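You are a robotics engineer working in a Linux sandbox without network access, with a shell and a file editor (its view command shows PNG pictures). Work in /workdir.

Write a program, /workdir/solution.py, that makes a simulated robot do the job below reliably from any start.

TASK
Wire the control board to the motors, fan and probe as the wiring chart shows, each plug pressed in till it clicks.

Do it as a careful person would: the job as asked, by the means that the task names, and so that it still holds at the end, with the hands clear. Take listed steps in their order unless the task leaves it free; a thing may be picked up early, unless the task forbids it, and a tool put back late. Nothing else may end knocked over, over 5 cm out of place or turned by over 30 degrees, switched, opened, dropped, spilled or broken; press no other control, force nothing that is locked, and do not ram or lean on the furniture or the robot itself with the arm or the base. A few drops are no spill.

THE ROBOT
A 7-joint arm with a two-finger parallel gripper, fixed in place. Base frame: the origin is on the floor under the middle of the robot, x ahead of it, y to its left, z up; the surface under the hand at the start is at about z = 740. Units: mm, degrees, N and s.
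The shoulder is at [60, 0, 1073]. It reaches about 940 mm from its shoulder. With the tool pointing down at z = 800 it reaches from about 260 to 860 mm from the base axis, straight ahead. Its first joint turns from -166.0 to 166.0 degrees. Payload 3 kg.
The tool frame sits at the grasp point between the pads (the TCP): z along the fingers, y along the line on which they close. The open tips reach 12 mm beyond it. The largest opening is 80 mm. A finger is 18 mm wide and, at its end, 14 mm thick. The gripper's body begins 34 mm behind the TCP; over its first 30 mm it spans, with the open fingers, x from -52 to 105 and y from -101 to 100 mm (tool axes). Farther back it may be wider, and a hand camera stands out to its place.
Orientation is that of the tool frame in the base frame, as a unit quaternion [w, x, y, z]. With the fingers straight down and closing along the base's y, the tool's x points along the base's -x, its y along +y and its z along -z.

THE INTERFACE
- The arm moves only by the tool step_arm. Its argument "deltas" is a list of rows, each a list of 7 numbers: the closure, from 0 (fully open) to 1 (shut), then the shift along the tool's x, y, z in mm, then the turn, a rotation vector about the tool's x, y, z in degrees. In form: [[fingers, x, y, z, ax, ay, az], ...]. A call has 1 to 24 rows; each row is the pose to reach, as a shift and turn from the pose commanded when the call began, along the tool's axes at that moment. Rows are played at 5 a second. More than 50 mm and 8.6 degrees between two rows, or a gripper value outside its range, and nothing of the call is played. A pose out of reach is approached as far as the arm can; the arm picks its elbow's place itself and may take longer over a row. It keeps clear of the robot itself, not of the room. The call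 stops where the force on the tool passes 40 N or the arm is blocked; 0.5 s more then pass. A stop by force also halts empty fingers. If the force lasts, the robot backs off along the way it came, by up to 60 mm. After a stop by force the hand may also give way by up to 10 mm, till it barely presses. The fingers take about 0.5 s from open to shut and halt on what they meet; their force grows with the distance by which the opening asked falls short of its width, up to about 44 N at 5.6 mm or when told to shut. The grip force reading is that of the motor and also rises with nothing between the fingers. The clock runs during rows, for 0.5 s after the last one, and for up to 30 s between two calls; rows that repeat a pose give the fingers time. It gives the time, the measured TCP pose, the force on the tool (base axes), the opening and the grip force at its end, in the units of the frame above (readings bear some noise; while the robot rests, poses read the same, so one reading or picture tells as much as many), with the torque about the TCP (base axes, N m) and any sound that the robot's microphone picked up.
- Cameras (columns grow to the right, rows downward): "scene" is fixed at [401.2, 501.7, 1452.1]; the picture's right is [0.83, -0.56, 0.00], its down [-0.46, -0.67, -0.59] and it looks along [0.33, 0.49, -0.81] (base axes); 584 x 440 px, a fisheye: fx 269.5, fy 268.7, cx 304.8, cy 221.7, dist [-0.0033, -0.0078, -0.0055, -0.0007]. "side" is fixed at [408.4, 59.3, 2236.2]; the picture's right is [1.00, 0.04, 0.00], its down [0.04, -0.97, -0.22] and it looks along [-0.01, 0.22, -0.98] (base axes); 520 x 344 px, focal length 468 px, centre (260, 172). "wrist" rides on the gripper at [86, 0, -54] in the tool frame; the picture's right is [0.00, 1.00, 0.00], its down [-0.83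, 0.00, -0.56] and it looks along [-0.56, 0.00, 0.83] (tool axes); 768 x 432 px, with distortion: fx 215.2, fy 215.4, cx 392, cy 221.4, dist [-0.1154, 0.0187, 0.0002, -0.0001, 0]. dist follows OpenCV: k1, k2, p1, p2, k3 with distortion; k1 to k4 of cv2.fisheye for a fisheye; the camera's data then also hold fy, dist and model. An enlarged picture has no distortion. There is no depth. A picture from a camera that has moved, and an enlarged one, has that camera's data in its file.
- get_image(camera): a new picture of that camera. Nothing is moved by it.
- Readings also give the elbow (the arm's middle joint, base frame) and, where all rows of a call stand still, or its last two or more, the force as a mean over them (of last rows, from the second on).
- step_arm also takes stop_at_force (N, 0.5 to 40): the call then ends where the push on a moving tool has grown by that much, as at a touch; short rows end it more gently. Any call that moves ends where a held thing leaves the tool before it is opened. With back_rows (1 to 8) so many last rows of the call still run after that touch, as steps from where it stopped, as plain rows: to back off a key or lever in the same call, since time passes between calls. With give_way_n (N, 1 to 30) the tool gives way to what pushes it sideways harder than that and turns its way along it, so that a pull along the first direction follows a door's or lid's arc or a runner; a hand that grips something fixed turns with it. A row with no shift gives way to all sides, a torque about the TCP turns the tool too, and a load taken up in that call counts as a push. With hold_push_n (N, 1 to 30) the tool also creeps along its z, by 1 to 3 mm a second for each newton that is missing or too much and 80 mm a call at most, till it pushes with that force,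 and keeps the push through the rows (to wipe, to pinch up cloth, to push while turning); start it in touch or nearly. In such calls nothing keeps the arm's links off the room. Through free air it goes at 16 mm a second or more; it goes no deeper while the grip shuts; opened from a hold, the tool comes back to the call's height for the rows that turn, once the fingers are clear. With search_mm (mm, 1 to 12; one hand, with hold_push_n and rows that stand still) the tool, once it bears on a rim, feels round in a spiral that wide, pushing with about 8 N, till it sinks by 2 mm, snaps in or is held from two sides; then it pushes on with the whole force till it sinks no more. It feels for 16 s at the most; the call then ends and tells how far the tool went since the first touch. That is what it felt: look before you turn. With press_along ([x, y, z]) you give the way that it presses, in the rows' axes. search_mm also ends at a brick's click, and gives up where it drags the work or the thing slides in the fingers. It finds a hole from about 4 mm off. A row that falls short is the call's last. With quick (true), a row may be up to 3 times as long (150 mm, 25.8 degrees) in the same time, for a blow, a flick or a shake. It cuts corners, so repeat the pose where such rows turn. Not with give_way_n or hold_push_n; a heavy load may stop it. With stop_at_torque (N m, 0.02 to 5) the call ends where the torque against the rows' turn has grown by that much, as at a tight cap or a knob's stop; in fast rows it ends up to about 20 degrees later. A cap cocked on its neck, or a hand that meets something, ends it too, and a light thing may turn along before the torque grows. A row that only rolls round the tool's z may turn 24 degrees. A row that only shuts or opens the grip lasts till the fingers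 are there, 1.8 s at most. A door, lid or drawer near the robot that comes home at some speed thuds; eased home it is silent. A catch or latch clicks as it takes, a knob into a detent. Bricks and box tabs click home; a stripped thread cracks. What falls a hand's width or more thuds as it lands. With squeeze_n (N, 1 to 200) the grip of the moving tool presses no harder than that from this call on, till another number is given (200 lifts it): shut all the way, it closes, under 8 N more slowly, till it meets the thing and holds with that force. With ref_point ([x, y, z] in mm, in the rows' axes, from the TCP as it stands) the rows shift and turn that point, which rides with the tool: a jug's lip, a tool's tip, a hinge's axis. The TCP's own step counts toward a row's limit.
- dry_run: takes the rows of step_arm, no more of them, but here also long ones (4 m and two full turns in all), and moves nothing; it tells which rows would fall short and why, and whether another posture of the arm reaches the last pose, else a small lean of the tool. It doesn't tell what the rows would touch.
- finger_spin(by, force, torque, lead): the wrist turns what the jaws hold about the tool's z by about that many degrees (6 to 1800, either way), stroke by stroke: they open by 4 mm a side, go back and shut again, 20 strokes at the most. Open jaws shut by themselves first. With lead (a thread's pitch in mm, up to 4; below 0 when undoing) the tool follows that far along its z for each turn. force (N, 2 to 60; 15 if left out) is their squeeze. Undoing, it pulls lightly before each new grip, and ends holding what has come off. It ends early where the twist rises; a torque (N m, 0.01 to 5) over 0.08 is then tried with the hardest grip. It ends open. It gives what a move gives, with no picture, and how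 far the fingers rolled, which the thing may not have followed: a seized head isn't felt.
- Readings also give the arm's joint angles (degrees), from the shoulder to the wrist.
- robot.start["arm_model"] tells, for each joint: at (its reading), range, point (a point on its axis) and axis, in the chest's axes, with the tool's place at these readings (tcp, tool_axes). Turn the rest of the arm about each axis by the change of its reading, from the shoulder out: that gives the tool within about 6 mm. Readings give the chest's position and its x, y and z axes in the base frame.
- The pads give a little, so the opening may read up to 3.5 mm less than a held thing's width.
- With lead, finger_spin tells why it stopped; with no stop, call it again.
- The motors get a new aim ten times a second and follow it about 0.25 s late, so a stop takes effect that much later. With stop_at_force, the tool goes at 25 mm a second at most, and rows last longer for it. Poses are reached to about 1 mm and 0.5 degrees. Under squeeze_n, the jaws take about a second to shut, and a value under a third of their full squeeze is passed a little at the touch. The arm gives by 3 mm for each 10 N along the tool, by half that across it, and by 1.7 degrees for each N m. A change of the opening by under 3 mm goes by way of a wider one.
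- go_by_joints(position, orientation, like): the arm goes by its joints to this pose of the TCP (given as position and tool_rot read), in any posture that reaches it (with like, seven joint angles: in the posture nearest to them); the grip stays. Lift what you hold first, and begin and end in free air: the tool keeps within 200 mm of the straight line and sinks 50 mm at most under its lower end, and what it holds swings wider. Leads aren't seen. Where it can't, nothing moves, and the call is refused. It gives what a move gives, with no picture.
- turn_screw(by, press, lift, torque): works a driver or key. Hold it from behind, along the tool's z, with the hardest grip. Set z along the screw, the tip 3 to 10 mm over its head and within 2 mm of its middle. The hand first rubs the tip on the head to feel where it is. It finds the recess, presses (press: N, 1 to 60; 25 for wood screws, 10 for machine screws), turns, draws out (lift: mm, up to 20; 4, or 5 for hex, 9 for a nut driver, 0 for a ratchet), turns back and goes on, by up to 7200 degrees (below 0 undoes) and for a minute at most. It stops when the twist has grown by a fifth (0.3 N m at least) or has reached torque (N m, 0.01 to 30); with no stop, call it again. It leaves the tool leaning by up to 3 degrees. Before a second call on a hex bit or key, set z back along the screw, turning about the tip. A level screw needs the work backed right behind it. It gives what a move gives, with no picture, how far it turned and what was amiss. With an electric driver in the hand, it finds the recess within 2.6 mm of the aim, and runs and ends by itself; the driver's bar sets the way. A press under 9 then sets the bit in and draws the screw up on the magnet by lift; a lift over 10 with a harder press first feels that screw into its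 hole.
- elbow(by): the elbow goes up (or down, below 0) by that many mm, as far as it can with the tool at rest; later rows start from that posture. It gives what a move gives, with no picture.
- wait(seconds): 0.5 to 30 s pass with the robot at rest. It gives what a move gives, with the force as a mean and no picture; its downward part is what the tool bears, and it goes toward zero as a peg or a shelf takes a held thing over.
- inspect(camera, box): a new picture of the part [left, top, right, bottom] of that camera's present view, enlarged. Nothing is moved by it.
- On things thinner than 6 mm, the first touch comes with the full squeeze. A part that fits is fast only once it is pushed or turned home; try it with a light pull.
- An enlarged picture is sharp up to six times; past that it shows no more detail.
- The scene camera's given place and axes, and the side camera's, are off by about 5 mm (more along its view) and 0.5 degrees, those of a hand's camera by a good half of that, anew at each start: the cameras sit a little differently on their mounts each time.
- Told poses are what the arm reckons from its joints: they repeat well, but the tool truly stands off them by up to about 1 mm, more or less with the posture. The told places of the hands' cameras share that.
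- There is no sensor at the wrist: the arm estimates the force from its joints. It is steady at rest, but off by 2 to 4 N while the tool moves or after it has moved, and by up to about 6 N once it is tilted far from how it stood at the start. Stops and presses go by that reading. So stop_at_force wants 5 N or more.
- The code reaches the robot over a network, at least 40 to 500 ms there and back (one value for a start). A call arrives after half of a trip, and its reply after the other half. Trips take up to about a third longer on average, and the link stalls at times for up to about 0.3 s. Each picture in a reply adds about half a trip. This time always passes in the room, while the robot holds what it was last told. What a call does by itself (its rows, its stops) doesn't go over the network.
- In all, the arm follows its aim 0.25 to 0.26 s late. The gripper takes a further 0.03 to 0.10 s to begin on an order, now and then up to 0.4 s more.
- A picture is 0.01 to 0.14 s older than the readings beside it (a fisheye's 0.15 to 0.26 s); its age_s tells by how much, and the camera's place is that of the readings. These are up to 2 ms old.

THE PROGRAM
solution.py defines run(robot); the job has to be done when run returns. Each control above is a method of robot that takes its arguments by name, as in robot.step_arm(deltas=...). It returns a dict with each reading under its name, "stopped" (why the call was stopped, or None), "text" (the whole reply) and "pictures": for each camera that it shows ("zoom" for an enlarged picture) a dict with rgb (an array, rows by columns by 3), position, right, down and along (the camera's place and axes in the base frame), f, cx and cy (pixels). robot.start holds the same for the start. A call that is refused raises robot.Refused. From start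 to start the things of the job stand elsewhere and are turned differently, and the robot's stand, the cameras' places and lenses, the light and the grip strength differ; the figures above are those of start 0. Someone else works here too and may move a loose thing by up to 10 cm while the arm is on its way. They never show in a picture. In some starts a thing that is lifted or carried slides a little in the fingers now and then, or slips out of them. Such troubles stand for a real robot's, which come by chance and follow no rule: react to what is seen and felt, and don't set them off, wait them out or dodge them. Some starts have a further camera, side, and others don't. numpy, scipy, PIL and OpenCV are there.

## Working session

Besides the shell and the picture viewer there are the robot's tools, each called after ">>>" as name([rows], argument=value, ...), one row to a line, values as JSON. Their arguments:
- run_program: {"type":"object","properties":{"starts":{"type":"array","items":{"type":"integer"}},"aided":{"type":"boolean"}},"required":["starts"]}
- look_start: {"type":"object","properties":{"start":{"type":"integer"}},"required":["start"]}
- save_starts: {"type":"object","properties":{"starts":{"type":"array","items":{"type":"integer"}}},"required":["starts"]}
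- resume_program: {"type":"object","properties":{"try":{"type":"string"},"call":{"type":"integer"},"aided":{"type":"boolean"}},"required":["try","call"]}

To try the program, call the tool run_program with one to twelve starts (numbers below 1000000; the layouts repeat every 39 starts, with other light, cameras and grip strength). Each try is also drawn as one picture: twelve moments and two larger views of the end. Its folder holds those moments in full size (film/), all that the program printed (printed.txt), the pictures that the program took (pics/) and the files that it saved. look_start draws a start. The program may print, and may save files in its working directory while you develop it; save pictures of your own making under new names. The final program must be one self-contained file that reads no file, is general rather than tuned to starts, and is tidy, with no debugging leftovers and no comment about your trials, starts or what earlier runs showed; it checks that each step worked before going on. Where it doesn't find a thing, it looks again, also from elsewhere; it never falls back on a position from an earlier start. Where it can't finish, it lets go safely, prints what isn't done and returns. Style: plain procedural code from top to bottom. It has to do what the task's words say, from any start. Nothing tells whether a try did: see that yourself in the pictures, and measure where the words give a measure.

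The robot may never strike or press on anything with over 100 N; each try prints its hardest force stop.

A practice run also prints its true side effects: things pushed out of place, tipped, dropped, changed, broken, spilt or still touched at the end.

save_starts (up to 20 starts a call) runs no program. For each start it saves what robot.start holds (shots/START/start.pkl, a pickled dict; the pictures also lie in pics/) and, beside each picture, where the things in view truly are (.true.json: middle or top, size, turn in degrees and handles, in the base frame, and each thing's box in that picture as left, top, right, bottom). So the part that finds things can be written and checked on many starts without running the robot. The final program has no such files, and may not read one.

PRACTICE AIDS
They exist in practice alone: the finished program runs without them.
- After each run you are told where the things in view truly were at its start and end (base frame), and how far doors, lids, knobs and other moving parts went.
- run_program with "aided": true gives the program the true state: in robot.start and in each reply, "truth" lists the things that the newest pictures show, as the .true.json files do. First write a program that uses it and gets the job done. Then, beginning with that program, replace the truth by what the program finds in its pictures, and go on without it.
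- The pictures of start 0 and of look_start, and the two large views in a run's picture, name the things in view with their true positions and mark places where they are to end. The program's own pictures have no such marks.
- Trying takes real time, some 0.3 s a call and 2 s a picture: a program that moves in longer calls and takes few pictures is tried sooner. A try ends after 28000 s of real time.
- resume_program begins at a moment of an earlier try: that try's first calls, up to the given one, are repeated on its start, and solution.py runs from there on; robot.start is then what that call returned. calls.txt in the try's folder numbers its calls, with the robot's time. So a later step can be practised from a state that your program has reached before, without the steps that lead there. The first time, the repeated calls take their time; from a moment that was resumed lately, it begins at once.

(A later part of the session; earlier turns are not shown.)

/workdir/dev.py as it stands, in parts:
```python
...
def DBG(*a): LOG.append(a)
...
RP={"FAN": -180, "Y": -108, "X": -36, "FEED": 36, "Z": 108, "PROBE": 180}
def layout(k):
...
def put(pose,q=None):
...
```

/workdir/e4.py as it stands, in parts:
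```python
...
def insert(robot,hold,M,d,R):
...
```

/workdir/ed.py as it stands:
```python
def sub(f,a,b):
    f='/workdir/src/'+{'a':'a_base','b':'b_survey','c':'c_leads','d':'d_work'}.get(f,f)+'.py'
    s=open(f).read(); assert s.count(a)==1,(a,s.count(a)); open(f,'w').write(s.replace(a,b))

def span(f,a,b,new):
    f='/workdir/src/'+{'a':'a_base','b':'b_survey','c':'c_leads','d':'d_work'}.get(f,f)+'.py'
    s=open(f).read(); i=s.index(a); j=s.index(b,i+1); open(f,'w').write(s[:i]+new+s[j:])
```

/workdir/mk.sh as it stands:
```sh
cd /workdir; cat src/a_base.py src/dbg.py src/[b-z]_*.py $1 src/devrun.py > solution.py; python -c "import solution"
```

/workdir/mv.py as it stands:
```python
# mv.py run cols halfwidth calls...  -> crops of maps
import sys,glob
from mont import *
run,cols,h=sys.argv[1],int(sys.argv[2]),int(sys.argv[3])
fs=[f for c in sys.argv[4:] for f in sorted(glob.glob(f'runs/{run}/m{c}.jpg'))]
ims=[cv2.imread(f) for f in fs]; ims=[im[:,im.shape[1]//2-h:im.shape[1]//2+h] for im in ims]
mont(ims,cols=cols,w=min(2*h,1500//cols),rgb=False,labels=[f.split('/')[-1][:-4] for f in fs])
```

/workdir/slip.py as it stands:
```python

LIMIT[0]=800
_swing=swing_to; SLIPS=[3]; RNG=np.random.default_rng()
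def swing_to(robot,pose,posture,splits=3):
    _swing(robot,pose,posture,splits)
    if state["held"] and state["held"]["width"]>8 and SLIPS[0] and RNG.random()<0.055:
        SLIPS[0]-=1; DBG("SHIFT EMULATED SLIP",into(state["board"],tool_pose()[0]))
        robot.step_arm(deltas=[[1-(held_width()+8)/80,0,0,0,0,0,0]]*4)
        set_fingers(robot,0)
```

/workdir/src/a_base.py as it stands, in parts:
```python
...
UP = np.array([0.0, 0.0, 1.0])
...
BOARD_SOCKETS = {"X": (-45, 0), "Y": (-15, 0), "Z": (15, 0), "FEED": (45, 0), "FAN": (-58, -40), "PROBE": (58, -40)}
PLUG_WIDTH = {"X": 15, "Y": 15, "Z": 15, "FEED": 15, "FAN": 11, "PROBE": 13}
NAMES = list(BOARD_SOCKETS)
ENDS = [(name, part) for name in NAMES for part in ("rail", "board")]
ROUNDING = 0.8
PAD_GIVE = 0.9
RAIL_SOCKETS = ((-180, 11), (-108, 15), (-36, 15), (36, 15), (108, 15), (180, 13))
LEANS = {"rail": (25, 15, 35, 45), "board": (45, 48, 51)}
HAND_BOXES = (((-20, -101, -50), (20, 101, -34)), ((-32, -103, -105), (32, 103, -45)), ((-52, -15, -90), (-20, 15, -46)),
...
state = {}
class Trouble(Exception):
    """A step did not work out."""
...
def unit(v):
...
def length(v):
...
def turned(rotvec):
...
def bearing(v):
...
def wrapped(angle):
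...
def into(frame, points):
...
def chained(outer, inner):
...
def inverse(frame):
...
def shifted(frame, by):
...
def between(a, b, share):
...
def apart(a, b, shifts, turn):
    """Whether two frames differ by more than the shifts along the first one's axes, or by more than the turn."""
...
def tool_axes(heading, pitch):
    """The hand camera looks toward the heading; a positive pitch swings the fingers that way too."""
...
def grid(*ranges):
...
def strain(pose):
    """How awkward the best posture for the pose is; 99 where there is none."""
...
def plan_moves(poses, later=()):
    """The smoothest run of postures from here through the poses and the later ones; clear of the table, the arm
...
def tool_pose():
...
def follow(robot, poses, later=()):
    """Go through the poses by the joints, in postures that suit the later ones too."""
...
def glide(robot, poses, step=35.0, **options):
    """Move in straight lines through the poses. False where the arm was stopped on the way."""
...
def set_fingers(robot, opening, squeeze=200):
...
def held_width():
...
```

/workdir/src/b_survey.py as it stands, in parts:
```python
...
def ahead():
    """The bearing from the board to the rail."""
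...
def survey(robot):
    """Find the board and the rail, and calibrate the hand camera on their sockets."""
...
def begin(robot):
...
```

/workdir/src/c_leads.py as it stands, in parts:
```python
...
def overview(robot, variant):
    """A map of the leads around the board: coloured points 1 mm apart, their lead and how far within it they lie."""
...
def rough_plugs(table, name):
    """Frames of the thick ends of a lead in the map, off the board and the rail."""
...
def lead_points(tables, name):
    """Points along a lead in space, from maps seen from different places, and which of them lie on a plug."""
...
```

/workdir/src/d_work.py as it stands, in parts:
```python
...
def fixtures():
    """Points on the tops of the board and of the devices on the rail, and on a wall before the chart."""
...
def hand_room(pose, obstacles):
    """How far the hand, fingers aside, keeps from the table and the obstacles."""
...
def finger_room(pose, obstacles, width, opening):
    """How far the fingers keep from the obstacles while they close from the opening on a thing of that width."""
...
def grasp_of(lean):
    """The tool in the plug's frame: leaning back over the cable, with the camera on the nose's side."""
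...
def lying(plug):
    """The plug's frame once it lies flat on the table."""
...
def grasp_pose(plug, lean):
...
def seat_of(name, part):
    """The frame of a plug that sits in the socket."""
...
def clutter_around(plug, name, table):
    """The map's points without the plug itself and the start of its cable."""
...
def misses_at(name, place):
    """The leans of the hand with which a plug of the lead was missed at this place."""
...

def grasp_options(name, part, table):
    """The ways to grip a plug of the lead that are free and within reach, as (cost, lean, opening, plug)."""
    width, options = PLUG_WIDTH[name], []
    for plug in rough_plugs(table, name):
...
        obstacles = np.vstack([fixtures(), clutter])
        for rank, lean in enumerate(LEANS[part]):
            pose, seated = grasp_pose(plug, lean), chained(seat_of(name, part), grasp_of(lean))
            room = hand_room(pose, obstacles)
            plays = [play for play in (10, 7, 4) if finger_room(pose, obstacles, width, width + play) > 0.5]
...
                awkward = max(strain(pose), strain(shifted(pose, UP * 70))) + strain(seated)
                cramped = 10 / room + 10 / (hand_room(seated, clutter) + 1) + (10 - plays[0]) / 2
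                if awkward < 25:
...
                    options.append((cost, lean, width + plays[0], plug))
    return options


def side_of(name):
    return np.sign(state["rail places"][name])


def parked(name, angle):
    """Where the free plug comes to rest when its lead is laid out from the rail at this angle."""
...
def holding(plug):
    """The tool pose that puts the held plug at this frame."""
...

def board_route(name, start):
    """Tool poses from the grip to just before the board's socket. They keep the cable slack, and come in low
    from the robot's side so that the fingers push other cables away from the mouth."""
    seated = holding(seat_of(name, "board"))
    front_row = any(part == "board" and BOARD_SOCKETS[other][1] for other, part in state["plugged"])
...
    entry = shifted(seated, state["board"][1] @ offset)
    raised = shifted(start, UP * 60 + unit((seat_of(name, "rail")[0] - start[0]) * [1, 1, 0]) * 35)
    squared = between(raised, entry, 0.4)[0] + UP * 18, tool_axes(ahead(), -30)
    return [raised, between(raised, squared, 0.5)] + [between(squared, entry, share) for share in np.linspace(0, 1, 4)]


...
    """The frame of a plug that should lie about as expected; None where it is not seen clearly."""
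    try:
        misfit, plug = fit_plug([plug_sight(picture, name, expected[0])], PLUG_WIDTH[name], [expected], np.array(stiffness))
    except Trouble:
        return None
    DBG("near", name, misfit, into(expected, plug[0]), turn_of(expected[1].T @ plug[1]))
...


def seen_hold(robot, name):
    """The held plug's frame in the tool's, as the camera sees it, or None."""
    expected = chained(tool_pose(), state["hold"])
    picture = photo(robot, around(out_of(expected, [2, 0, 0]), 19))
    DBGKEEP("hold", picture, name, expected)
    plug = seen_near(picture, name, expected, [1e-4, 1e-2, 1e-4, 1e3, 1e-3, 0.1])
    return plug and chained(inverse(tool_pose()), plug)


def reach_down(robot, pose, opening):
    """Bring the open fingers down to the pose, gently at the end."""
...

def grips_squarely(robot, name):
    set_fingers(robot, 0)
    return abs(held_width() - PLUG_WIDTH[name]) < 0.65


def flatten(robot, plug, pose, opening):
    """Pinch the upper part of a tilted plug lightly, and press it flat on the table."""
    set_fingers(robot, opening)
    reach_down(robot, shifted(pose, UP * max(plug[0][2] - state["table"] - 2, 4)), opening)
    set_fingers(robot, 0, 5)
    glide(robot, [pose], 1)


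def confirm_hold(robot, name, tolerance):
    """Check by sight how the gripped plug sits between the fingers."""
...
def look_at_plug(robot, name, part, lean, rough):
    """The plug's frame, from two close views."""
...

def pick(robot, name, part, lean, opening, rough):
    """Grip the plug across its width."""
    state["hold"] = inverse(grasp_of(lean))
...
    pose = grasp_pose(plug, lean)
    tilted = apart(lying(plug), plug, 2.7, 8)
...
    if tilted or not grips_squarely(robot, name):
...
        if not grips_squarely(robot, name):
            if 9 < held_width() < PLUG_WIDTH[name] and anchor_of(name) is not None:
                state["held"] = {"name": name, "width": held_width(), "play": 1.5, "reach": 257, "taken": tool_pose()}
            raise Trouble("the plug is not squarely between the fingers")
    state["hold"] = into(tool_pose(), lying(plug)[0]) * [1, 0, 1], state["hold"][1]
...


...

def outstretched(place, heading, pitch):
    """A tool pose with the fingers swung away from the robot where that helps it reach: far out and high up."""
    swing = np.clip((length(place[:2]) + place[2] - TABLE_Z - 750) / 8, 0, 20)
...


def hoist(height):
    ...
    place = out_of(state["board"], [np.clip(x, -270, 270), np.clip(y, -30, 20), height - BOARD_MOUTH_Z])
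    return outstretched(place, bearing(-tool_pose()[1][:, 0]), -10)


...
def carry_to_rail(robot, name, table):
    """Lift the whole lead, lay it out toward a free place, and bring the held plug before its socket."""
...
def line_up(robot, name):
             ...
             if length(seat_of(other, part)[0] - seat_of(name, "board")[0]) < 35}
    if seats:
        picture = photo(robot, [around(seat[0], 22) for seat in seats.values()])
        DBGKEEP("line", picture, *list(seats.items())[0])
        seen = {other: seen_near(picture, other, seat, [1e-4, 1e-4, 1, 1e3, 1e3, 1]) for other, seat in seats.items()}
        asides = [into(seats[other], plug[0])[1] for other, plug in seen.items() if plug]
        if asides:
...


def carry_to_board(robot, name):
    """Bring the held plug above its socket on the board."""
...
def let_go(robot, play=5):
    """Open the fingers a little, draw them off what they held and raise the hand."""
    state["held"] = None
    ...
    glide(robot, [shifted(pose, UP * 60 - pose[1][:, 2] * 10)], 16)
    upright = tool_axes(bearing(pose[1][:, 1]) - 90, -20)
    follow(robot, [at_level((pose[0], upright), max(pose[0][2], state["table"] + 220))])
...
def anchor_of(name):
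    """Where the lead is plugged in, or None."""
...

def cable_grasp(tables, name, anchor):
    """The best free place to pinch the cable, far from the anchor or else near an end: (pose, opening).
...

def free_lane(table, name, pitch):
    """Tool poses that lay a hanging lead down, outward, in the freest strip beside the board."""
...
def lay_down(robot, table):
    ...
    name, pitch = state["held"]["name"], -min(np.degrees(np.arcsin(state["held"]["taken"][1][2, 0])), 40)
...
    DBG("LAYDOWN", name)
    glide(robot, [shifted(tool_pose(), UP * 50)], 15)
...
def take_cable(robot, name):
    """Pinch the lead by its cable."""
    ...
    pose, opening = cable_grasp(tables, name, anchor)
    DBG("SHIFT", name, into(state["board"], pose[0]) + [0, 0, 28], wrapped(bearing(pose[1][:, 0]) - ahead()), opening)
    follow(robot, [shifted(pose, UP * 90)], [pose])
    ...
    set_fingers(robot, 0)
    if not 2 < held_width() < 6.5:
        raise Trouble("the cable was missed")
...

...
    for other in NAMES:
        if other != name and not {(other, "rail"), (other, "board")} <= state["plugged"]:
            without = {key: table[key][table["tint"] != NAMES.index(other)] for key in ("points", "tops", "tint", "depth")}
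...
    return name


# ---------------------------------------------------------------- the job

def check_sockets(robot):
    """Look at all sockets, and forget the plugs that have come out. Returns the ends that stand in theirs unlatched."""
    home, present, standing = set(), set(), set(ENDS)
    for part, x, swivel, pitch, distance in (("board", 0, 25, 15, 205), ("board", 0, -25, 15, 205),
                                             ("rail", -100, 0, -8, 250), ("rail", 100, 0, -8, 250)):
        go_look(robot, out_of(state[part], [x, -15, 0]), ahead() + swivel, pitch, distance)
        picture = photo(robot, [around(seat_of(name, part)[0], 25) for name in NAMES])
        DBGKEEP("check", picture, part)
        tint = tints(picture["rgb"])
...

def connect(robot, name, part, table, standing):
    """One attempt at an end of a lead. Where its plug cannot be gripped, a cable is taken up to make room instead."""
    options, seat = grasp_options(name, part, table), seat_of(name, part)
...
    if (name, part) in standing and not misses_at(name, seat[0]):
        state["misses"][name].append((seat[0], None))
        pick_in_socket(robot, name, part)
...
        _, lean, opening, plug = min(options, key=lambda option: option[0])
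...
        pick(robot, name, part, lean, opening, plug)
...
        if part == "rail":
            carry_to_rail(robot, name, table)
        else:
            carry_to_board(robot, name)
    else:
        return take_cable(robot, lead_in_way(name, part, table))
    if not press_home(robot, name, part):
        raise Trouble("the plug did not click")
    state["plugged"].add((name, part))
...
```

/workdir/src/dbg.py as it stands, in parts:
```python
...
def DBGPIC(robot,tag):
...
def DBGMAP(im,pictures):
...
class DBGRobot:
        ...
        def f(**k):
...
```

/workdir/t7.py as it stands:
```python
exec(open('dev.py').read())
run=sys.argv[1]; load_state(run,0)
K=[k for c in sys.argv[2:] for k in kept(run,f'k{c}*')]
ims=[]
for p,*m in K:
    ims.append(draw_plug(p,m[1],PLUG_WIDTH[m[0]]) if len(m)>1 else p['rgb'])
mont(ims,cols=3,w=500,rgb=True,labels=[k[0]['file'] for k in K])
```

```bash
cd /workdir && cat > e7.py <<'EOF'

def roll_of(p): return np.degrees(np.arctan2(p[1][2,1],p[1][2,2]))
def pitch_of(p): return np.degrees(np.arcsin(p[1][2,0]))
def look2(robot,name,near):
    t=overview(robot,0); rough=min(rough_plugs(t,name),key=lambda p:length(p[0]-near))
    state['hold']=inverse(grasp_of(25))
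    return look_at_plug(robot,name,'rail',25,rough)
def topple(robot,name,plug,up):
    flat=lying(plug); way=-np.sign(roll_of(plug))
    g=grasp_of(40)
    if up: g=chained((np.zeros(3),turned(UP*180)),g)
    pose=chained(flat,g)
    follow(robot,[shifted(pose,UP*70)],[pose]); reach_down(robot,pose,27); set_fingers(robot,0)
    def at(p,r,back):
        q=chained(chained(flat,(np.array([-back,-r*.4,18]),turned([r,0,0])@turned([0,p,0]))),g)
        while hand_room(q,fixtures())<3: q=shifted(q,UP*2)
        return q
    p,back=(-72,10) if up else (72,28)
    goal=at(p,35*way,back)
    glide(robot,[at(p/2,0,back/2),at(p,0,back),goal],15)
    z=goal[0][2]-state['table']; w=held_width()
    DBGPIC(robot,'held')
    set_fingers(robot,50); DBGPIC(robot,'open')
    glide(robot,[shifted(goal,-goal[1][:,2]*35),shifted(goal,-goal[1][:,2]*35+UP*50)],20); set_fingers(robot,80)
    return round(w),round(z)
def domino(robot,name,plug):
    flat=lying(plug); W=PLUG_WIDTH[name]; way=np.sign(roll_of(plug)); R=np.hypot(W-1.6,8.4)
    def at(y,z): return chained(flat,(np.array([0,way*y,z+7]),tool_axes(180,0)))
    follow(robot,[at(-3,70)],[at(0,15)]); set_fingers(robot,0)
    glide(robot,[at(-3,25)],15)
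    F=[]
    glide(robot,[at(-3,W-1)],3); F.append(np.round(state['reply']['wrist_force']))
    for a in (-10,20,50):
        glide(robot,[at(5+R*np.sin(np.radians(a)),R*np.cos(np.radians(a))+0.3)],3); F.append(np.round(state['reply']['wrist_force']))
    glide(robot,[at(18,60)],15); set_fingers(robot,80)
    return np.ravel(F)
def run(robot):
    robot=DBGRobot(robot); begin(robot); survey(robot)
    state["rail places"] = {"FAN": -180, "Y": -108, "X": -36, "FEED": 36, "Z": 108, "PROBE": 180}
    for k,name in enumerate(['X','Y','Z','FEED']):
        t=overview(robot,0); near=max(rough_plugs(t,name),key=lambda p:abs(into(state['board'],p[0])[0]))[0]
        try:
            for n in range(4):
                plug=look2(robot,name,near); near=plug[0]
                print(name,'pitch',round(pitch_of(plug)),'roll',round(roll_of(plug)),'z',round(plug[0][2]-state['table']),'yaw',round(bearing(plug[1][:,0])),end=' ')
                if n==3: print(); break
                if n==1 and abs(roll_of(plug))>50: print('domino',domino(robot,name,plug))
                else: print('up' if k%2 else 'down',topple(robot,name,plug,k%2))
        except (Trouble,ValueError) as e:
            print(e); let_go(robot)
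EOF
sh mk.sh e7.py; python t7.py 019_start40 269 && cp v/a.png v/b.png
```

```text
(no output)
```

>>> run_program(starts=[83,50], aided=true)

```text
start 83: the program ran to its end; ended at 562 s after 315 calls; force stops 0; side effects: none; picture: runs/020_start83/film.png
truly, at the start (base frame, mm): yellow lead middle [349.0, -298.0, 742.0]; yellow plug middle [335.0, -160.0, 745.0], turned 6.0 degrees; yellow plug middle [363.0, -435.0, 745.0], turned -174.0 degrees; green lead middle [373.0, 237.0, 743.0]; green plug middle [412.0, 369.0, 745.0], turned -13.0 degrees; green plug middle [340.0, 103.0, 745.0], turned 169.0 degrees; blue lead middle [392.0, 238.0, 742.0]; blue plug middle [352.0, 371.0, 745.0], turned 13.0 degrees; blue plug middle [431.0, 106.0, 745.0], turned -170.0 degrees; purple lead middle [467.0, -329.0, 743.0]; purple plug middle [505.0, -196.0, 745.0], turned -15.0 degrees; purple plug middle [431.0, -463.0, 745.0], turned 166.0 degrees; red lead middle [450.0, -354.0, 742.0]; red plug middle [410.0, -223.0, 745.0], turned 9.0 degrees; red plug middle [491.0, -486.0, 745.0], turned -167.0 degrees; orange lead middle [545.0, 147.0, 742.0]
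truly, at the end (base frame, mm): yellow lead middle [373.0, -273.0, 743.0]; yellow plug middle [338.0, -144.0, 745.0], turned 27.0 degrees; yellow plug middle [362.0, -409.0, 746.0], turned 163.0 degrees; green lead middle [398.0, 265.0, 749.0]; green plug middle [392.0, 385.0, 749.0], turned 69.0 degrees; green plug middle [350.0, 136.0, 748.0], turned 65.0 degrees; blue lead middle [382.0, 259.0, 746.0]; blue plug middle [349.0, 390.0, 747.0], turned 19.0 degrees; blue plug middle [422.0, 127.0, 745.0], turned -160.0 degrees; purple lead middle [455.0, -350.0, 747.0]; purple plug middle [486.0, -215.0, 747.0], turned 111.0 degrees; purple plug middle [404.0, -466.0, 747.0], turned -108.0 degrees; red lead middle [450.0, -354.0, 742.0]; red plug middle [409.0, -222.0, 745.0], turned 10.0 degrees; red plug middle [491.0, -486.0, 745.0], turned -166.0 degrees; orange lead middle [545.0, 147.0, 742.0]
X pitch 0 roll 0 z 6 yaw -85 down (15, 47)
X pitch 0 roll 0 z 8 yaw -63 down (15, 47)
X pitch 0 roll 0 z 4 yaw -100 down (15, 47)
X pitch -5 roll -4 z 6 yaw -107 
Y pitch 0 roll 0 z 3 yaw 78 up (15, 47)
Y pitch 17 roll -10 z 10 yaw 87 up (15, 47)
Y pitch 22 roll 62 z 12 yaw 32 up (10, 47)
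Y pitch 26 roll -50 z 13 yaw 140 
Z pitch 0 roll 0 z 5 yaw 104 down (15, 47)
Z pitch -15 roll 1 z 8 yaw 110 down (15, 47)
Z pitch -19 roll -3 z 8 yaw 95 down (15, 47)
Z pitch -24 roll -2 z 10 yaw 109 
FEED pitch 0 roll 0 z 3 yaw -103 up (15, 47)
FEED pitch 19 roll -22 z 9 yaw -84 up (17, 47)
FEED pitch 1 roll 89 z 7 yaw -167 up (10, 47)
FEED pitch 1 roll 89 z 9 yaw -166

start 50: the program ran to its end; ended at 449 s after 299 calls; force stops 0; side effects: none; picture: runs/020_start50/film.png
truly, at the start (base frame, mm): yellow lead middle [477.0, 129.0, 742.0]; yellow plug middle [353.0, 190.0, 745.0], turned 68.0 degrees; yellow plug middle [595.0, 57.0, 745.0], turned -124.0 degrees; green lead middle [139.0, 496.0, 742.0]; green plug middle [60.0, 610.0, 745.0], turned 36.0 degrees; green plug middle [222.0, 386.0, 745.0], turned -144.0 degrees; blue lead middle [71.0, 534.0, 742.0]; blue plug middle [0.0, 653.0, 745.0], turned 32.0 degrees; blue plug middle [146.0, 417.0, 745.0], turned -148.0 degrees; purple lead middle [417.0, 200.0, 742.0]; purple plug middle [293.0, 261.0, 745.0], turned 64.0 degrees; purple plug middle [542.0, 139.0, 745.0], turned -116.0 degrees; red lead middle [554.0, 274.0, 742.0]; red plug middle [479.0, 390.0, 745.0], turned 32.0 degrees; red plug middle [626.0, 155.0, 745.0], turned -148.0 degrees; orange lead middle [194.0, 640.0, 742.0]
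truly, at the end (base frame, mm): yellow lead middle [497.0, 159.0, 750.0]; yellow plug middle [366.0, 202.0, 745.0], turned 77.0 degrees; green lead middle [124.0, 525.0, 749.0]; green plug middle [30.0, 608.0, 749.0], turned 101.0 degrees; green plug middle [194.0, 406.0, 747.0], turned 175.0 degrees; blue lead middle [70.0, 535.0, 751.0]; blue plug middle [6.0, 655.0, 747.0], turned 27.0 degrees; blue plug middle [144.0, 419.0, 745.0], turned -147.0 degrees; purple lead middle [382.0, 223.0, 745.0]; purple plug middle [286.0, 308.0, 754.0], turned 36.0 degrees; purple plug middle [502.0, 154.0, 745.0], turned -117.0 degrees; red lead middle [554.0, 274.0, 742.0]; red plug middle [479.0, 390.0, 745.0], turned 32.0 degrees; orange lead middle [194.0, 640.0, 742.0]; orange plug middle [83.0, 723.0, 745.0], turned 52.0 degrees; orange plug middle [301.0, 553.0, 745.0], turned -128.0 degrees
X pitch 0 roll 0 z 4 yaw -35 down (15, 47)
X pitch 0 roll 0 z 8 yaw -50 down (15, 47)
X pitch -8 roll 0 z 8 yaw -50 down (15, 47)
X pitch -16 roll -3 z 9 yaw -42 
Y pitch 0 roll 0 z 6 yaw 126 up (15, 47)
Y pitch 12 roll -9 z 8 yaw 136 up (15, 47)
Y pitch 21 roll 60 z 12 yaw 86 up (10, 47)
Y pitch 49 roll -25 z 21 yaw 173 
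Z pitch 0 roll 0 z 4 yaw 127 down (15, 47)
Z pitch -21 roll 2 z 10 yaw 117 down (15, 47)
Z pitch -19 roll 0 z 9 yaw 117 down (15, 47)
Z pitch -18 roll -1 z 9 yaw 116 
FEED pitch 0 roll 0 z 5 yaw 154 up (15, 77)
FEED pitch 9 roll 0 z 7 yaw 141 up (15, 47)
FEED pitch 23 roll -42 z 13 yaw 177 up (18, 77)
FEED pitch 24 roll 51 z 12 yaw 99
```

View /workdir/v/b.png

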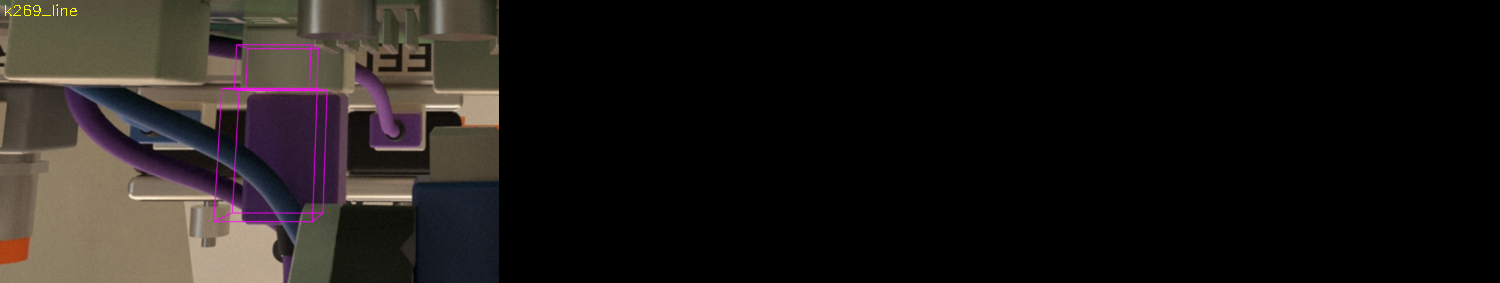

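```bash
cd /workdir && python - <<'EOF'
s=open('e7.py').read()
i=s.index("    for k,name in enumerate(['X'")
open('e8.py','w').write(s[:i]+'''    for name in ['FEED','Y']:
      t=overview(robot,0)
      for near,_ in rough_plugs(t,name)[:2]:
        try:
            for n in range(3):
                plug=look2(robot,name,near); near=plug[0]
                print(name,'pitch',round(pitch_of(plug)),'roll',round(roll_of(plug)),'z',round(plug[0][2]-state['table']),'yaw',round(bearing(plug[1][:,0])),np.round(near[:2]),end=' ')
                if n==2 or abs(roll_of(plug))<40: print(); break
                print('domino',domino(robot,name,plug))
        except (Trouble,ValueError) as e:
            print(e); let_go(robot)
''')
EOF
sh mk.sh e8.py; tail -2 runs/020_start83/calls.txt
```

```text
314 560.6 s go_by_joints
315 561.1 s inspect
```

>>> resume_program(try="020_start83", call=315, aided=true)

```text
start 83: the program ran to its end; ended at 884 s after 186 calls; force stops 1, the hardest at 40 N; side effects: none; picture: runs/021_start83/film.png
truly, at the start (base frame, mm): yellow lead middle [349.0, -298.0, 742.0]; yellow plug middle [335.0, -160.0, 745.0], turned 6.0 degrees; yellow plug middle [363.0, -435.0, 745.0], turned -174.0 degrees; green lead middle [373.0, 237.0, 743.0]; green plug middle [412.0, 369.0, 745.0], turned -13.0 degrees; green plug middle [340.0, 103.0, 745.0], turned 169.0 degrees; blue lead middle [392.0, 238.0, 742.0]; blue plug middle [352.0, 371.0, 745.0], turned 13.0 degrees; blue plug middle [431.0, 106.0, 745.0], turned -170.0 degrees; purple lead middle [467.0, -329.0, 743.0]; purple plug middle [505.0, -196.0, 745.0], turned -15.0 degrees; purple plug middle [431.0, -463.0, 745.0], turned 166.0 degrees; red lead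 middle [450.0, -354.0, 742.0]; red plug middle [410.0, -223.0, 745.0], turned 9.0 degrees; red plug middle [491.0, -486.0, 745.0], turned -167.0 degrees; orange lead middle [545.0, 147.0, 742.0]
truly, at the end (base frame, mm): yellow lead middle [373.0, -273.0, 743.0]; yellow plug middle [338.0, -144.0, 745.0], turned 27.0 degrees; yellow plug middle [362.0, -409.0, 746.0], turned 163.0 degrees; green lead middle [399.0, 288.0, 748.0]; green plug middle [405.0, 410.0, 748.0], turned 59.0 degrees; green plug middle [346.0, 160.0, 748.0], turned 67.0 degrees; blue lead middle [382.0, 259.0, 746.0]; blue plug middle [349.0, 390.0, 747.0], turned 19.0 degrees; blue plug middle [422.0, 127.0, 745.0], turned -160.0 degrees; purple lead middle [457.0, -362.0, 747.0]; purple plug middle [490.0, -227.0, 747.0], turned 10.0 degrees; purple plug middle [408.0, -479.0, 747.0], turned -122.0 degrees; red lead middle [450.0, -354.0, 742.0]; red plug middle [409.0, -222.0, 745.0], turned 10.0 degrees; red plug middle [491.0, -486.0, 745.0], turned -166.0 degrees; orange lead middle [545.0, 147.0, 742.0]
FEED pitch 1 roll 90 z 7 yaw -166 [ 408. -466.] domino [-0. -1.  1.  0. -3.  0.  1.  1.  1.  0.  5.  7.]
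FEED pitch 1 roll 90 z 8 yaw -165 [ 410. -473.] domino [-0.  1.  1.  2.  1.  0.  1. -2. -0. -1.  3.  8.]
FEED pitch 1 roll 89 z 8 yaw -164 [ 411. -478.] 
FEED pitch 1 roll -89 z 8 yaw 76 [ 482. -229.] domino [ 1. -0. -2.  1. -1. -2. -1. -2. -1.  0. -0. 12.]
FEED pitch 0 roll -90 z 8 yaw 76 [ 482. -229.] domino [-2.  2.  4. -1. -0. -1.  0. -1. -1.  1.  0. -3.]
FEED pitch 1 roll -90 z 7 yaw 72 [ 489. -231.] 
Y pitch 1 roll -76 z 8 yaw 159 [395. 383.] domino [-2. -4.  6. -2. -4.  2. -1. -2.  2. -4. -9. 15.]
Y pitch 1 roll -82 z 8 yaw 153 [400. 396.] domino [-1. -1.  2. -1. -1. -2. -2.  0.  0. -2. -7. 10.]
Y pitch 2 roll -81 z 9 yaw 147 [407. 408.] 
Y pitch 1 roll -89 z 8 yaw -108 [360. 156.] domino [ 2. -4.  3.  1. -3.  3.  0. -2. -2.  4. -7. 17.]
Y pitch 1 roll -89 z 8 yaw -112 [353. 160.] domino [ 2. -1.  0.  2. -0. -2.  1. -2. -3.  6. -5. 11.]
Y pitch 1 roll -89 z 8 yaw -114 [347. 163.]
```

```bash
cd /workdir && cat >> dev.py <<'EOF'
def state_at(run,call):
    fs=sorted(glob.glob(f'/workdir/runs/{run}/state*.pkl')); f=[f for f in fs if int(f[-7:-4])<=call][-1]; state.update(pickle.load(open(f,'rb')))
def table_at(run,call):
    global go_look,photo,DBGMAP
    P=pickle.load(open(f'/workdir/runs/{run}/o{call:03d}.pkl','rb')); P=[dict(p,rgb=cv2.imdecode(p['rgb'],1)) for p in P]
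    keep=go_look,photo; go_look=lambda *a:None; photo=lambda *a:P.pop(0); DBGMAP=lambda *a:None
    t=overview(None,0); go_look,photo=keep; return t
EOF
ls runs/019_start83/o5* ; python mv.py 019_start83 2 500 110 170 207 557; cat > /tmp/t.py <<'EOF'
exec(open('dev.py').read())
run='019_start83'; state_at(run,557); t=table_at(run,557)
for plug in rough_plugs(t,'Y'):
    cl=clutter_around(plug,'Y',t); ob=np.vstack([fixtures(),cl])
    for lean in (0,15,25,45):
        pose=grasp_pose(plug,lean); print(into(state['board'],plug[0]),lean,hand_room(pose,ob),finger_room(pose,ob,15,19),strain(pose))
EOF
PYTHONPATH=. python /tmp/t.py
```

```text
runs/019_start83/o529.pkl
runs/019_start83/o557.pkl
runs/019_start83/o560.pkl
runs/019_start83/o563.pkl
runs/019_start83/o566.pkl
runs/019_start83/o571.pkl
runs/019_start83/o574.pkl
runs/019_start83/o577.pkl
runs/019_start83/o580.pkl
runs/019_start83/o585.pkl
runs/019_start83/o588.pkl
runs/019_start83/o591.pkl
runs/019_start83/o594.pkl
runs/019_start83/o599.pklTraceback (most recent call last):
  File "/tmp/t.py", line 1, in <module>
    exec(open('dev.py').read())
    ~~~~^^^^^^^^^^^^^^^^^^^^^^^
  File "<string>", line 2, in <module>
  File "/workdir/mont.py", line 1, in <module>
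    import cv2,numpy as np
ModuleNotFoundError: No module named 'cv2'
```

View /workdir/v/a.png

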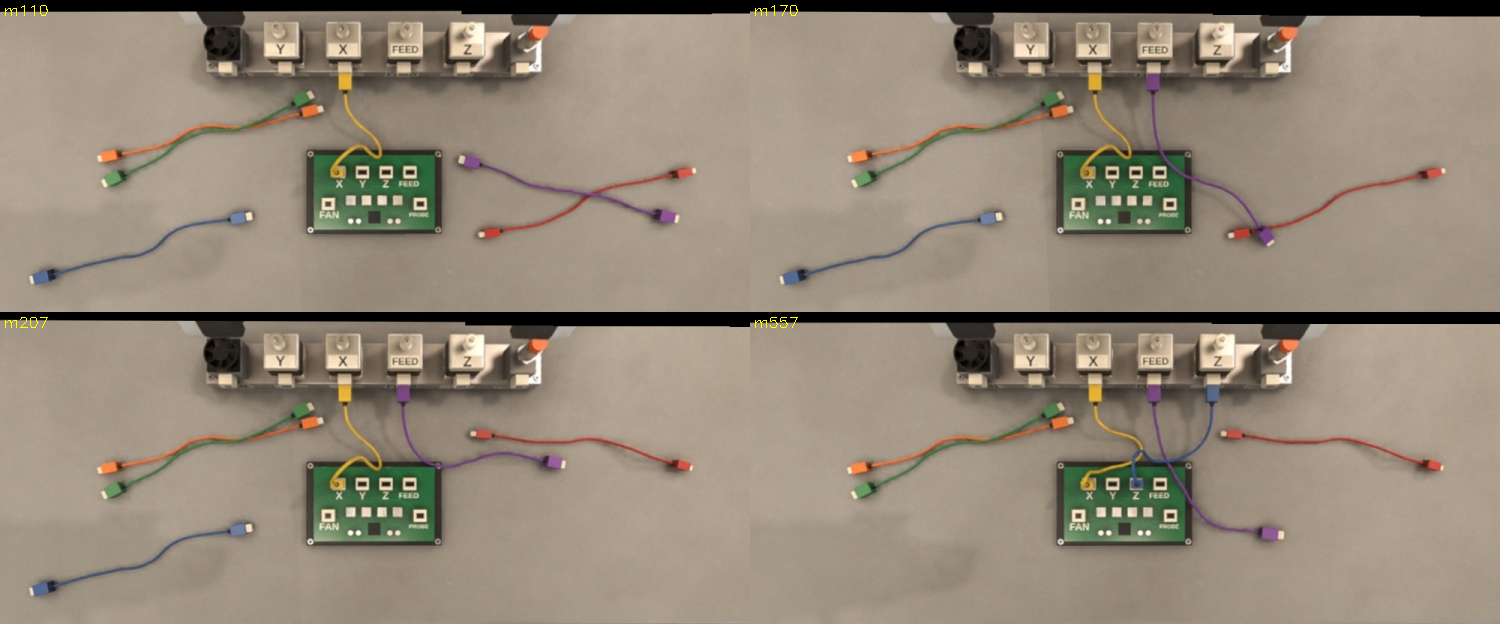

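```bash
cd /workdir && cat > /tmp/e.py <<'EOF'
import sys; sys.path.insert(0,'.')
from ed import *
span('d','def grasp_options','def side_of','''def grasp_options(name, part, table):
    """The ways to grip a plug of the lead for that part (or for the table), as (cost, lean, opening, plug)."""
    width, options = PLUG_WIDTH[name], []
    for plug in rough_plugs(table, name):
        clutter, misses = clutter_around(plug, name, table), misses_at(name, plug[0])
        obstacles = np.vstack([fixtures(), clutter])
        for rank, lean in enumerate(LEANS[part]):
            pose = grasp_pose(plug, lean)
            goal = pose if part == "table" else chained(seat_of(name, part), grasp_of(lean))
            room = hand_room(pose, obstacles)
            plays = [play for play in (10, 7, 4, 0) if finger_room(pose, obstacles, width, width + play) > 0.5]
            if room > 1 and plays and len(misses) < 2:
                awkward = max(strain(pose), strain(shifted(pose, UP * 70))) + strain(goal)
                cramped = 10 / room + 10 / (hand_room(goal, clutter) + 1) + (10 - plays[0]) ** 2 / 8
                if awkward < 25:
                    cost = rank + 2 * awkward + cramped + 20 * len(misses) + 5 * (lean in misses)
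                    options.append((cost, lean, width + max(plays[0], 3), plug))
    return options


''')
sub('a','"board": (45, 48, 51)}','"board": (45, 48, 51), "table": (15, 0, 30)}')
span('d','def board_route','def seen_near','''def edgewise():
    """Whether the plug is held by its broad faces."""
    return abs(state["hold"][1][1, 1]) < 0.5


def heading_of(pose):
    return bearing(pose[1][:, 1]) - 90


def board_route(name, start):
    """Tool poses from the grip to just before the board's socket. They keep the cable slack, and come in low
    from the robot's side so that the fingers push other cables away from the mouth."""
    seated = holding(seat_of(name, "board"))
    front_row = any(part == "board" and BOARD_SOCKETS[other][1] for other, part in state["plugged"])
    offset = [side_of(name) * 25, -15, 32] if BOARD_SOCKETS[name][1] else [0, -14, 75] if front_row else [0, -42, 32]
    entry = shifted(seated, state["board"][1] @ offset)
    raised = shifted(start, UP * 60 + unit((seat_of(name, "rail")[0] - start[0]) * [1, 1, 0]) * 35)
    squared = between(raised, entry, 0.4)[0] + UP * 18, tool_axes(heading_of(seated), -30)
    return [raised, between(raised, squared, 0.5)] + [between(squared, entry, share) for share in np.linspace(0, 1, 4)]


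''')
sub('d','def seen_near(picture, name, expected, stiffness):','def seen_near(picture, name, expected, stiffness, tolerance):')
sub('d','return None if misfit > 0.35 or apart(expected, plug, 12, 40) else plug','return None if misfit > tolerance or apart(expected, plug, 12, 40) else plug')
sub('d','''    expected = chained(tool_pose(), state["hold"])
    picture''','''    if edgewise():
        return None
    expected = chained(tool_pose(), state["hold"])
    picture''')
sub('d','[1e-4, 1e-2, 1e-4, 1e3, 1e-3, 0.1])','[1e-4, 1e-2, 1e-4, 1e3, 1e-3, 0.1], 0.35)')
sub('d','[1e-4, 1e-4, 1, 1e3, 1e3, 1])','[1e-4, 1e-4, 1, 1e3, 1e3, 1], 0.6)')
sub('d','    if seats:\n','    if seats and not edgewise():\n')
span('d','def grips_squarely','def flatten','''def grips(robot, width):
    """Shut the fingers. True where they hold something of that width."""
    set_fingers(robot, 0)
    return abs(held_width() - width) < 0.55


''')
span('d','def pick(robot','def outstretched','''def pick(robot, name, part, options):
    """Grip a plug in the best of the ways: across its width, or edgewise if it lies on its side."""
    _, lean, opening, rough = min(options, key=lambda option: option[0])
    state["misses"][name].append((rough[0], lean))
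    state["hold"], width = inverse(grasp_of(lean)), PLUG_WIDTH[name]
    plug = look_at_plug(robot, name, part, lean, rough)
    middle, axes = lying(plug)
    pose = shifted(grasp_pose(plug, lean), axes[:, 0] * (-5 if abs(plug[1][2, 1]) > 0.6 else 0))
    tilted, roll = apart(lying(plug), plug, 3.5, 8), 0
    if not tilted:
        reach_down(robot, pose, opening)
    if tilted or not grips(robot, width):
        flatten(robot, plug, pose, opening)
        DBG("FLATTEN", name, plug[0][2] - state["table"], np.degrees([np.arcsin(plug[1][2, 0]), np.arctan2(plug[1][2, 1], plug[1][2, 2])]), held_width())
        if grips(robot, PLUG_THICKNESS):
            middle[2], roll = state["table"] + width / 2, 90 * np.sign(BOARD_SOCKETS[name][0])
        elif not grips(robot, width):
            raise Trouble("the plug is not squarely between the fingers")
    state["hold"] = into(tool_pose(), middle) * [1, 0, 1], state["hold"][1] @ turned([roll, 0, 0])
    confirm_hold(robot, name, 5)
    state["misses"][name] = []


def pick_in_socket(robot, name, part, gap):
    """Grip a plug that stands in its socket, short of home by about the gap."""
    plug = chained(seat_of(name, part), ([-gap, 0, 0], np.eye(3)))
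    lean = min(LEANS[part], key=lambda lean: strain(chained(plug, grasp_of(lean))) + lean / 10)
    state["misses"][name].append((plug[0], lean))
    state["hold"] = inverse(grasp_of(lean))
    follow(robot, [shifted(holding(plug), UP * 90)], [holding(plug)])
    set_fingers(robot, PLUG_WIDTH[name] + 2)
    reach_down(robot, holding(plug), PLUG_WIDTH[name] + 2)
    if not grips(robot, PLUG_WIDTH[name]):
        raise Trouble("the plug is not squarely between the fingers")
    confirm_hold(robot, name, 8)


def unplug_from_board(robot, name):
    pick_in_socket(robot, name, "board", 0)
    state["plugged"].discard((name, "board"))
    glide(robot, [shifted(tool_pose(), UP * 15)], 3)


''')
sub('a','ROUNDING = 0.8','PLUG_THICKNESS = 10\nROUNDING = 0.8')
sub('d','upright = tool_axes(bearing(pose[1][:, 1]) - 90, -20)','upright = tool_axes(heading_of(pose), -20)')
sub('d','outstretched(place, bearing(-tool_pose()[1][:, 0]), -10)','outstretched(place, heading_of(tool_pose()), -10)')
span('d','def cable_grasp','def free_lane','''def cable_lengths(points, anchor):
    """How much cable there is at least between the anchor and each of the lead's points."""
    tree, straight = cKDTree(points[:, :2]), length(points - anchor)
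    along = dijkstra(tree.sparse_distance_matrix(tree, 9), indices=straight.argmin()) + straight.min()
    return np.where(np.isfinite(along), np.maximum(along, straight), straight)


def cable_grasp(tables, name, anchor):
    """The best free place to pinch the cable, far from the anchor or else near an end: (pose, opening, how far).
    The tool's x points along the cable, toward that end."""
    points, thick = lead_points(tables, name)
    if len(points) < 30:
        raise Trouble("the lead is not in sight")
    far = length(points - points.mean(0)) + 150 if anchor is None else cable_lengths(points, anchor)
    firm, loose = [fixtures()], [fixtures()]
    for other in set(NAMES) - {name}:
        spots, plugs = lead_points(tables, other)
        firm.append(spots[plugs | (anchor_of(other) is not None)][::3] + UP * 2)
        loose.append(spots[::3] + UP * 2)
    choices = []
    for k in np.unique(points[:, :2] // 9, axis=0, return_index=True)[1]:
        near = length(points - points[k]) < 14
        if near.sum() < 25 or thick[near].any() or far[k] < 110:
            continue
        middle = points[near].mean(0)
        way = np.linalg.svd(points[near] - middle)[2][0]
        way *= np.sign(way @ (far[near] @ (points[near] - middle)))
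        obstacles = np.vstack([*firm, points[length(points - middle) > 30]])
        for skew, deep in grid([0, -25, 25, -45, 45], [7, 3]).reshape(-1, 2):
            pose = np.r_[middle[:2], max(middle[2] - deep, state["table"]) + 12], tool_axes(bearing(-way) + skew, 0)
            opening = 13 + 0.4 * abs(skew)
            room = min(hand_room(pose, firm[0]), finger_room(pose, obstacles, 0, opening))
            if room > 1.5 and abs(way[2]) < 0.7:
                room = min(room, finger_room(pose, np.vstack(loose), 0, opening))
                merit = far[k] / 12 + min(room, 8) + 15 * (room > 1.5) - abs(skew) / 12 + deep / 3 + 4 * np.random.rand()
                choices.append((merit, pose, opening, far[k]))
    for _, pose, opening, reach in sorted(choices, key=lambda choice: -choice[0])[:60]:
        if strain(shifted(pose, UP * 90)) < 4 and strain(pose) < 4:
            return pose, opening, reach
    raise Trouble("the cable cannot be reached")


''')
span('d','''    anchor = anchor_of(name)
    pose, opening = cable_grasp''','    DBG("SHIFT"','''    pose, opening, reach = cable_grasp(tables, name, anchor_of(name))
''')
span('d','    if not 2 < held_width() < 6.5','def lead_in_way','''    if not 2 < held_width() < 9:
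        raise Trouble("the cable was missed")
    state["held"] = {"name": name, "width": held_width(), "play": 1.5, "reach": min(reach - 8, 215), "taken": tool_pose()}


''')
span('d','def lead_in_way','# ---------------------------------------------------------------- the job','''def lead_in_way(name, part, table):
    """The loose lead that keeps the fingers from the plug, or else the plug's own lead."""
    for other in NAMES:
        if other != name and not {(other, "rail"), (other, "board")} <= state["plugged"]:
            without = {key: table[key][table["tint"] != NAMES.index(other)] for key in ("points", "tops", "tint", "depth")}
            if grasp_options(name, part, without):
                return other
    return name


def take_up(robot, name, table):
    """Grip a lead to lay it elsewhere: by a plug where one is free, else by the cable."""
    options = grasp_options(name, "table", table)
    if options:
        pick(robot, name, "table", options)
    else:
        take_cable(robot, name)


''')
span('d','def connect','    if not press_home','''def connect(robot, name, part, table, standing):
    """One attempt at an end of a lead. Where its plug cannot be gripped for that, a lead is taken up to make room."""
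    options = grasp_options(name, part, table)
    DBG("PICK", name, part, [(into(state["board"], p[0])[:2], round(wrapped(bearing(p[1][:, 0]) - ahead()))) for p in rough_plugs(table, name)], len(options))
    if (name, part) in standing and not misses_at(name, seat_of(name, part)[0]):
        pick_in_socket(robot, name, part, 4)
    elif options:
        pick(robot, name, part, options)
        # Only the board takes a plug that is held edgewise; the plug in the board can then be gripped for the rail.
        if edgewise() and (name, "board") in state["plugged"]:
            let_go(robot)
            unplug_from_board(robot, name)
        part = "board" if edgewise() else part
        if part == "rail":
            carry_to_rail(robot, name, table)
        else:
            carry_to_board(robot, name)
    else:
        return take_up(robot, lead_in_way(name, part, table), table)
''')
EOF
python /tmp/e.py; cat > /tmp/t.py <<'EOF'
import sys; sys.path.insert(0,'.')
exec(open('dev.py').read())
run='019_start83'; state_at(run,557); t=table_at(run,557)
print([(round(o[0]),o[1],o[2]) for o in grasp_options('Y','rail',t)])
T=[table_at(run,c) for c in (566,563,560)]
for n in ('Y','FEED'):
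    t0=time.time(); p,o,r=cable_grasp(T,n,anchor_of(n)); print(n,into(state['board'],p[0]),o,r,wrapped(bearing(p[1][:,0])-ahead()),time.time()-t0)
for k in (0,5,14,29,35,1,20,38):
    layout(k); state['rail places']=RP; o=[]
    for name in NAMES:
        state['plugged']={(n,'board') for n in NAMES[:4] if n!=name}
        tool=chained((np.array([-5,0,5-PLUG_WIDTH[name]/2]),np.eye(3)),grasp_of(45)); h=inverse(tool); state['hold']=h[0],h[1]@turned([90*np.sign(BOARD_SOCKETS[name][0]),0,0])
        s=holding(seat_of(name,'board')); start=grasp_pose(parked(name,45),45); put(start); r=board_route(name,start)
        o.append((hand_room(s,fixtures()),strain(s),plan_moves(r,[s])[0]))
    print(k,np.round(o,1).tolist())
EOF
python /tmp/t.py
```

```text
[]
Y [-303.99   11.64  -16.17] 13.0 223.8244062803858 116.13110578529125 0.9973616600036621
FEED [124.88 -57.53 -16.17] 13.0 194.17094789418388 -108.63193406509234 1.0323646068572998
0 [[9.2, 1.3, 9.5], [9.2, 1.1, 8.7], [9.2, 0.1, 5.4], [9.2, 0.1, 5.5], [9.2, 1.9, 11.2], [9.2, 0.1, 5.3]]
5 [[9.2, 0.8, 10.9], [9.2, 0.8, 10.6], [9.2, 0.1, 7.7], [9.2, 0.1, 8.0], [9.2, 0.8, 10.8], [9.2, 0.1, 7.2]]
14 [[9.2, 1.2, 66.2], [9.2, 1.4, 24.1], [9.2, 0.1, 8.0], [9.2, 0.1, 8.3], [9.2, 0.9, 62.9], [9.2, 0.1, 7.6]]
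29 [[9.2, 2.1, 12.4], [9.2, 1.9, 11.6], [9.2, 0.1, 5.4], [9.2, 0.1, 5.6], [9.2, 3.2, 15.2], [9.2, 0.1, 5.4]]
35 [[9.2, 1.3, 9.5], [9.2, 1.1, 8.7], [9.2, 0.1, 5.5], [9.2, 0.1, 5.7], [9.2, 1.9, 11.4], [9.2, 0.1, 5.5]]
1 [[9.2, 2.5, 13.2], [9.2, 2.1, 12.2], [9.2, 0.1, 5.6], [9.2, 0.1, 5.8], [9.2, 3.6, 16.5], [9.2, 0.1, 5.6]]
20 [[9.2, 1.0, 9.8], [9.2, 0.9, 9.4], [9.2, 0.1, 7.3], [9.2, 0.1, 7.5], [9.2, 0.9, 10.2], [9.2, 0.1, 7.3]]
38 [[9.2, 1.0, 9.9], [9.2, 0.9, 9.5], [9.2, 0.1, 7.3], [9.2, 0.1, 7.5], [9.2, 0.9, 10.0], [9.2, 0.1, 7.2]]
```

```bash
cd /workdir && grep -c "def edgewise\|def take_up\|def cable_lengths\|def unplug_from_board" src/d_work.py; ls runs | tail -3; cat > /tmp/t.py <<'EOF'
import sys; sys.path.insert(0,'.')
exec(open('dev.py').read())
run='019_start83'; state_at(run,557); t=table_at(run,557)
for name in ('Y','PROBE'):
  for plug in rough_plugs(t,name):
    cl=clutter_around(plug,name,t); ob=np.vstack([fixtures(),cl])
    for lean in (0,25,45):
        pose=grasp_pose(plug,lean); print(name,into(state['board'],plug[0]),lean,round(hand_room(pose,ob),1),[round(finger_room(pose,ob,15,15+p),1) for p in (0,-4,-8)],round(strain(pose),1))
EOF
python /tmp/t.py
```

```text
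4
020_start50
020_start83
021_start83
Y [-349.08   -8.56  -23.17] 0 37.0 [np.float64(0.1), np.float64(2.1), np.float64(4.1)] 0.2
Y [-349.08   -8.56  -23.17] 25 30.2 [np.float64(0.1), np.float64(1.8), np.float64(3.6)] 0.1
Y [-349.08   -8.56  -23.17] 45 7.6 [np.float64(0.0), np.float64(1.4), np.float64(3.4)] 0.1
Y [-98.93  97.86 -23.17] 0 0.0 [np.float64(0.0), np.float64(0.0), np.float64(0.0)] 0.1
Y [-98.93  97.86 -23.17] 25 0.0 [np.float64(0.0), np.float64(0.0), np.float64(0.0)] 0.1
Y [-98.93  97.86 -23.17] 45 0.0 [np.float64(0.0), np.float64(0.0), np.float64(0.0)] 0.1
PROBE [-87.38  81.59 -23.17] 0 0.0 [np.float64(0.0), np.float64(0.0), np.float64(0.0)] 0.1
PROBE [-87.38  81.59 -23.17] 25 0.0 [np.float64(0.0), np.float64(0.0), np.float64(0.0)] 0.1
PROBE [-87.38  81.59 -23.17] 45 0.0 [np.float64(0.0), np.float64(0.0), np.float64(0.0)] 0.1
PROBE [-351.52   21.78  -23.17] 0 37.0 [np.float64(0.0), np.float64(1.0), np.float64(3.0)] 0.3
PROBE [-351.52   21.78  -23.17] 25 31.4 [np.float64(0.0), np.float64(1.0), np.float64(3.0)] 0.1
PROBE [-351.52   21.78  -23.17] 45 7.6 [np.float64(0.0), np.float64(1.0), np.float64(3.0)] 0.1
```

```bash
cd /workdir && sed -i 's/SLIPS=\[3\]/SLIPS=[2]/; s/0.055/0.07/' slip.py && sh mk.sh slip.py
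```

```text
(no output)
```

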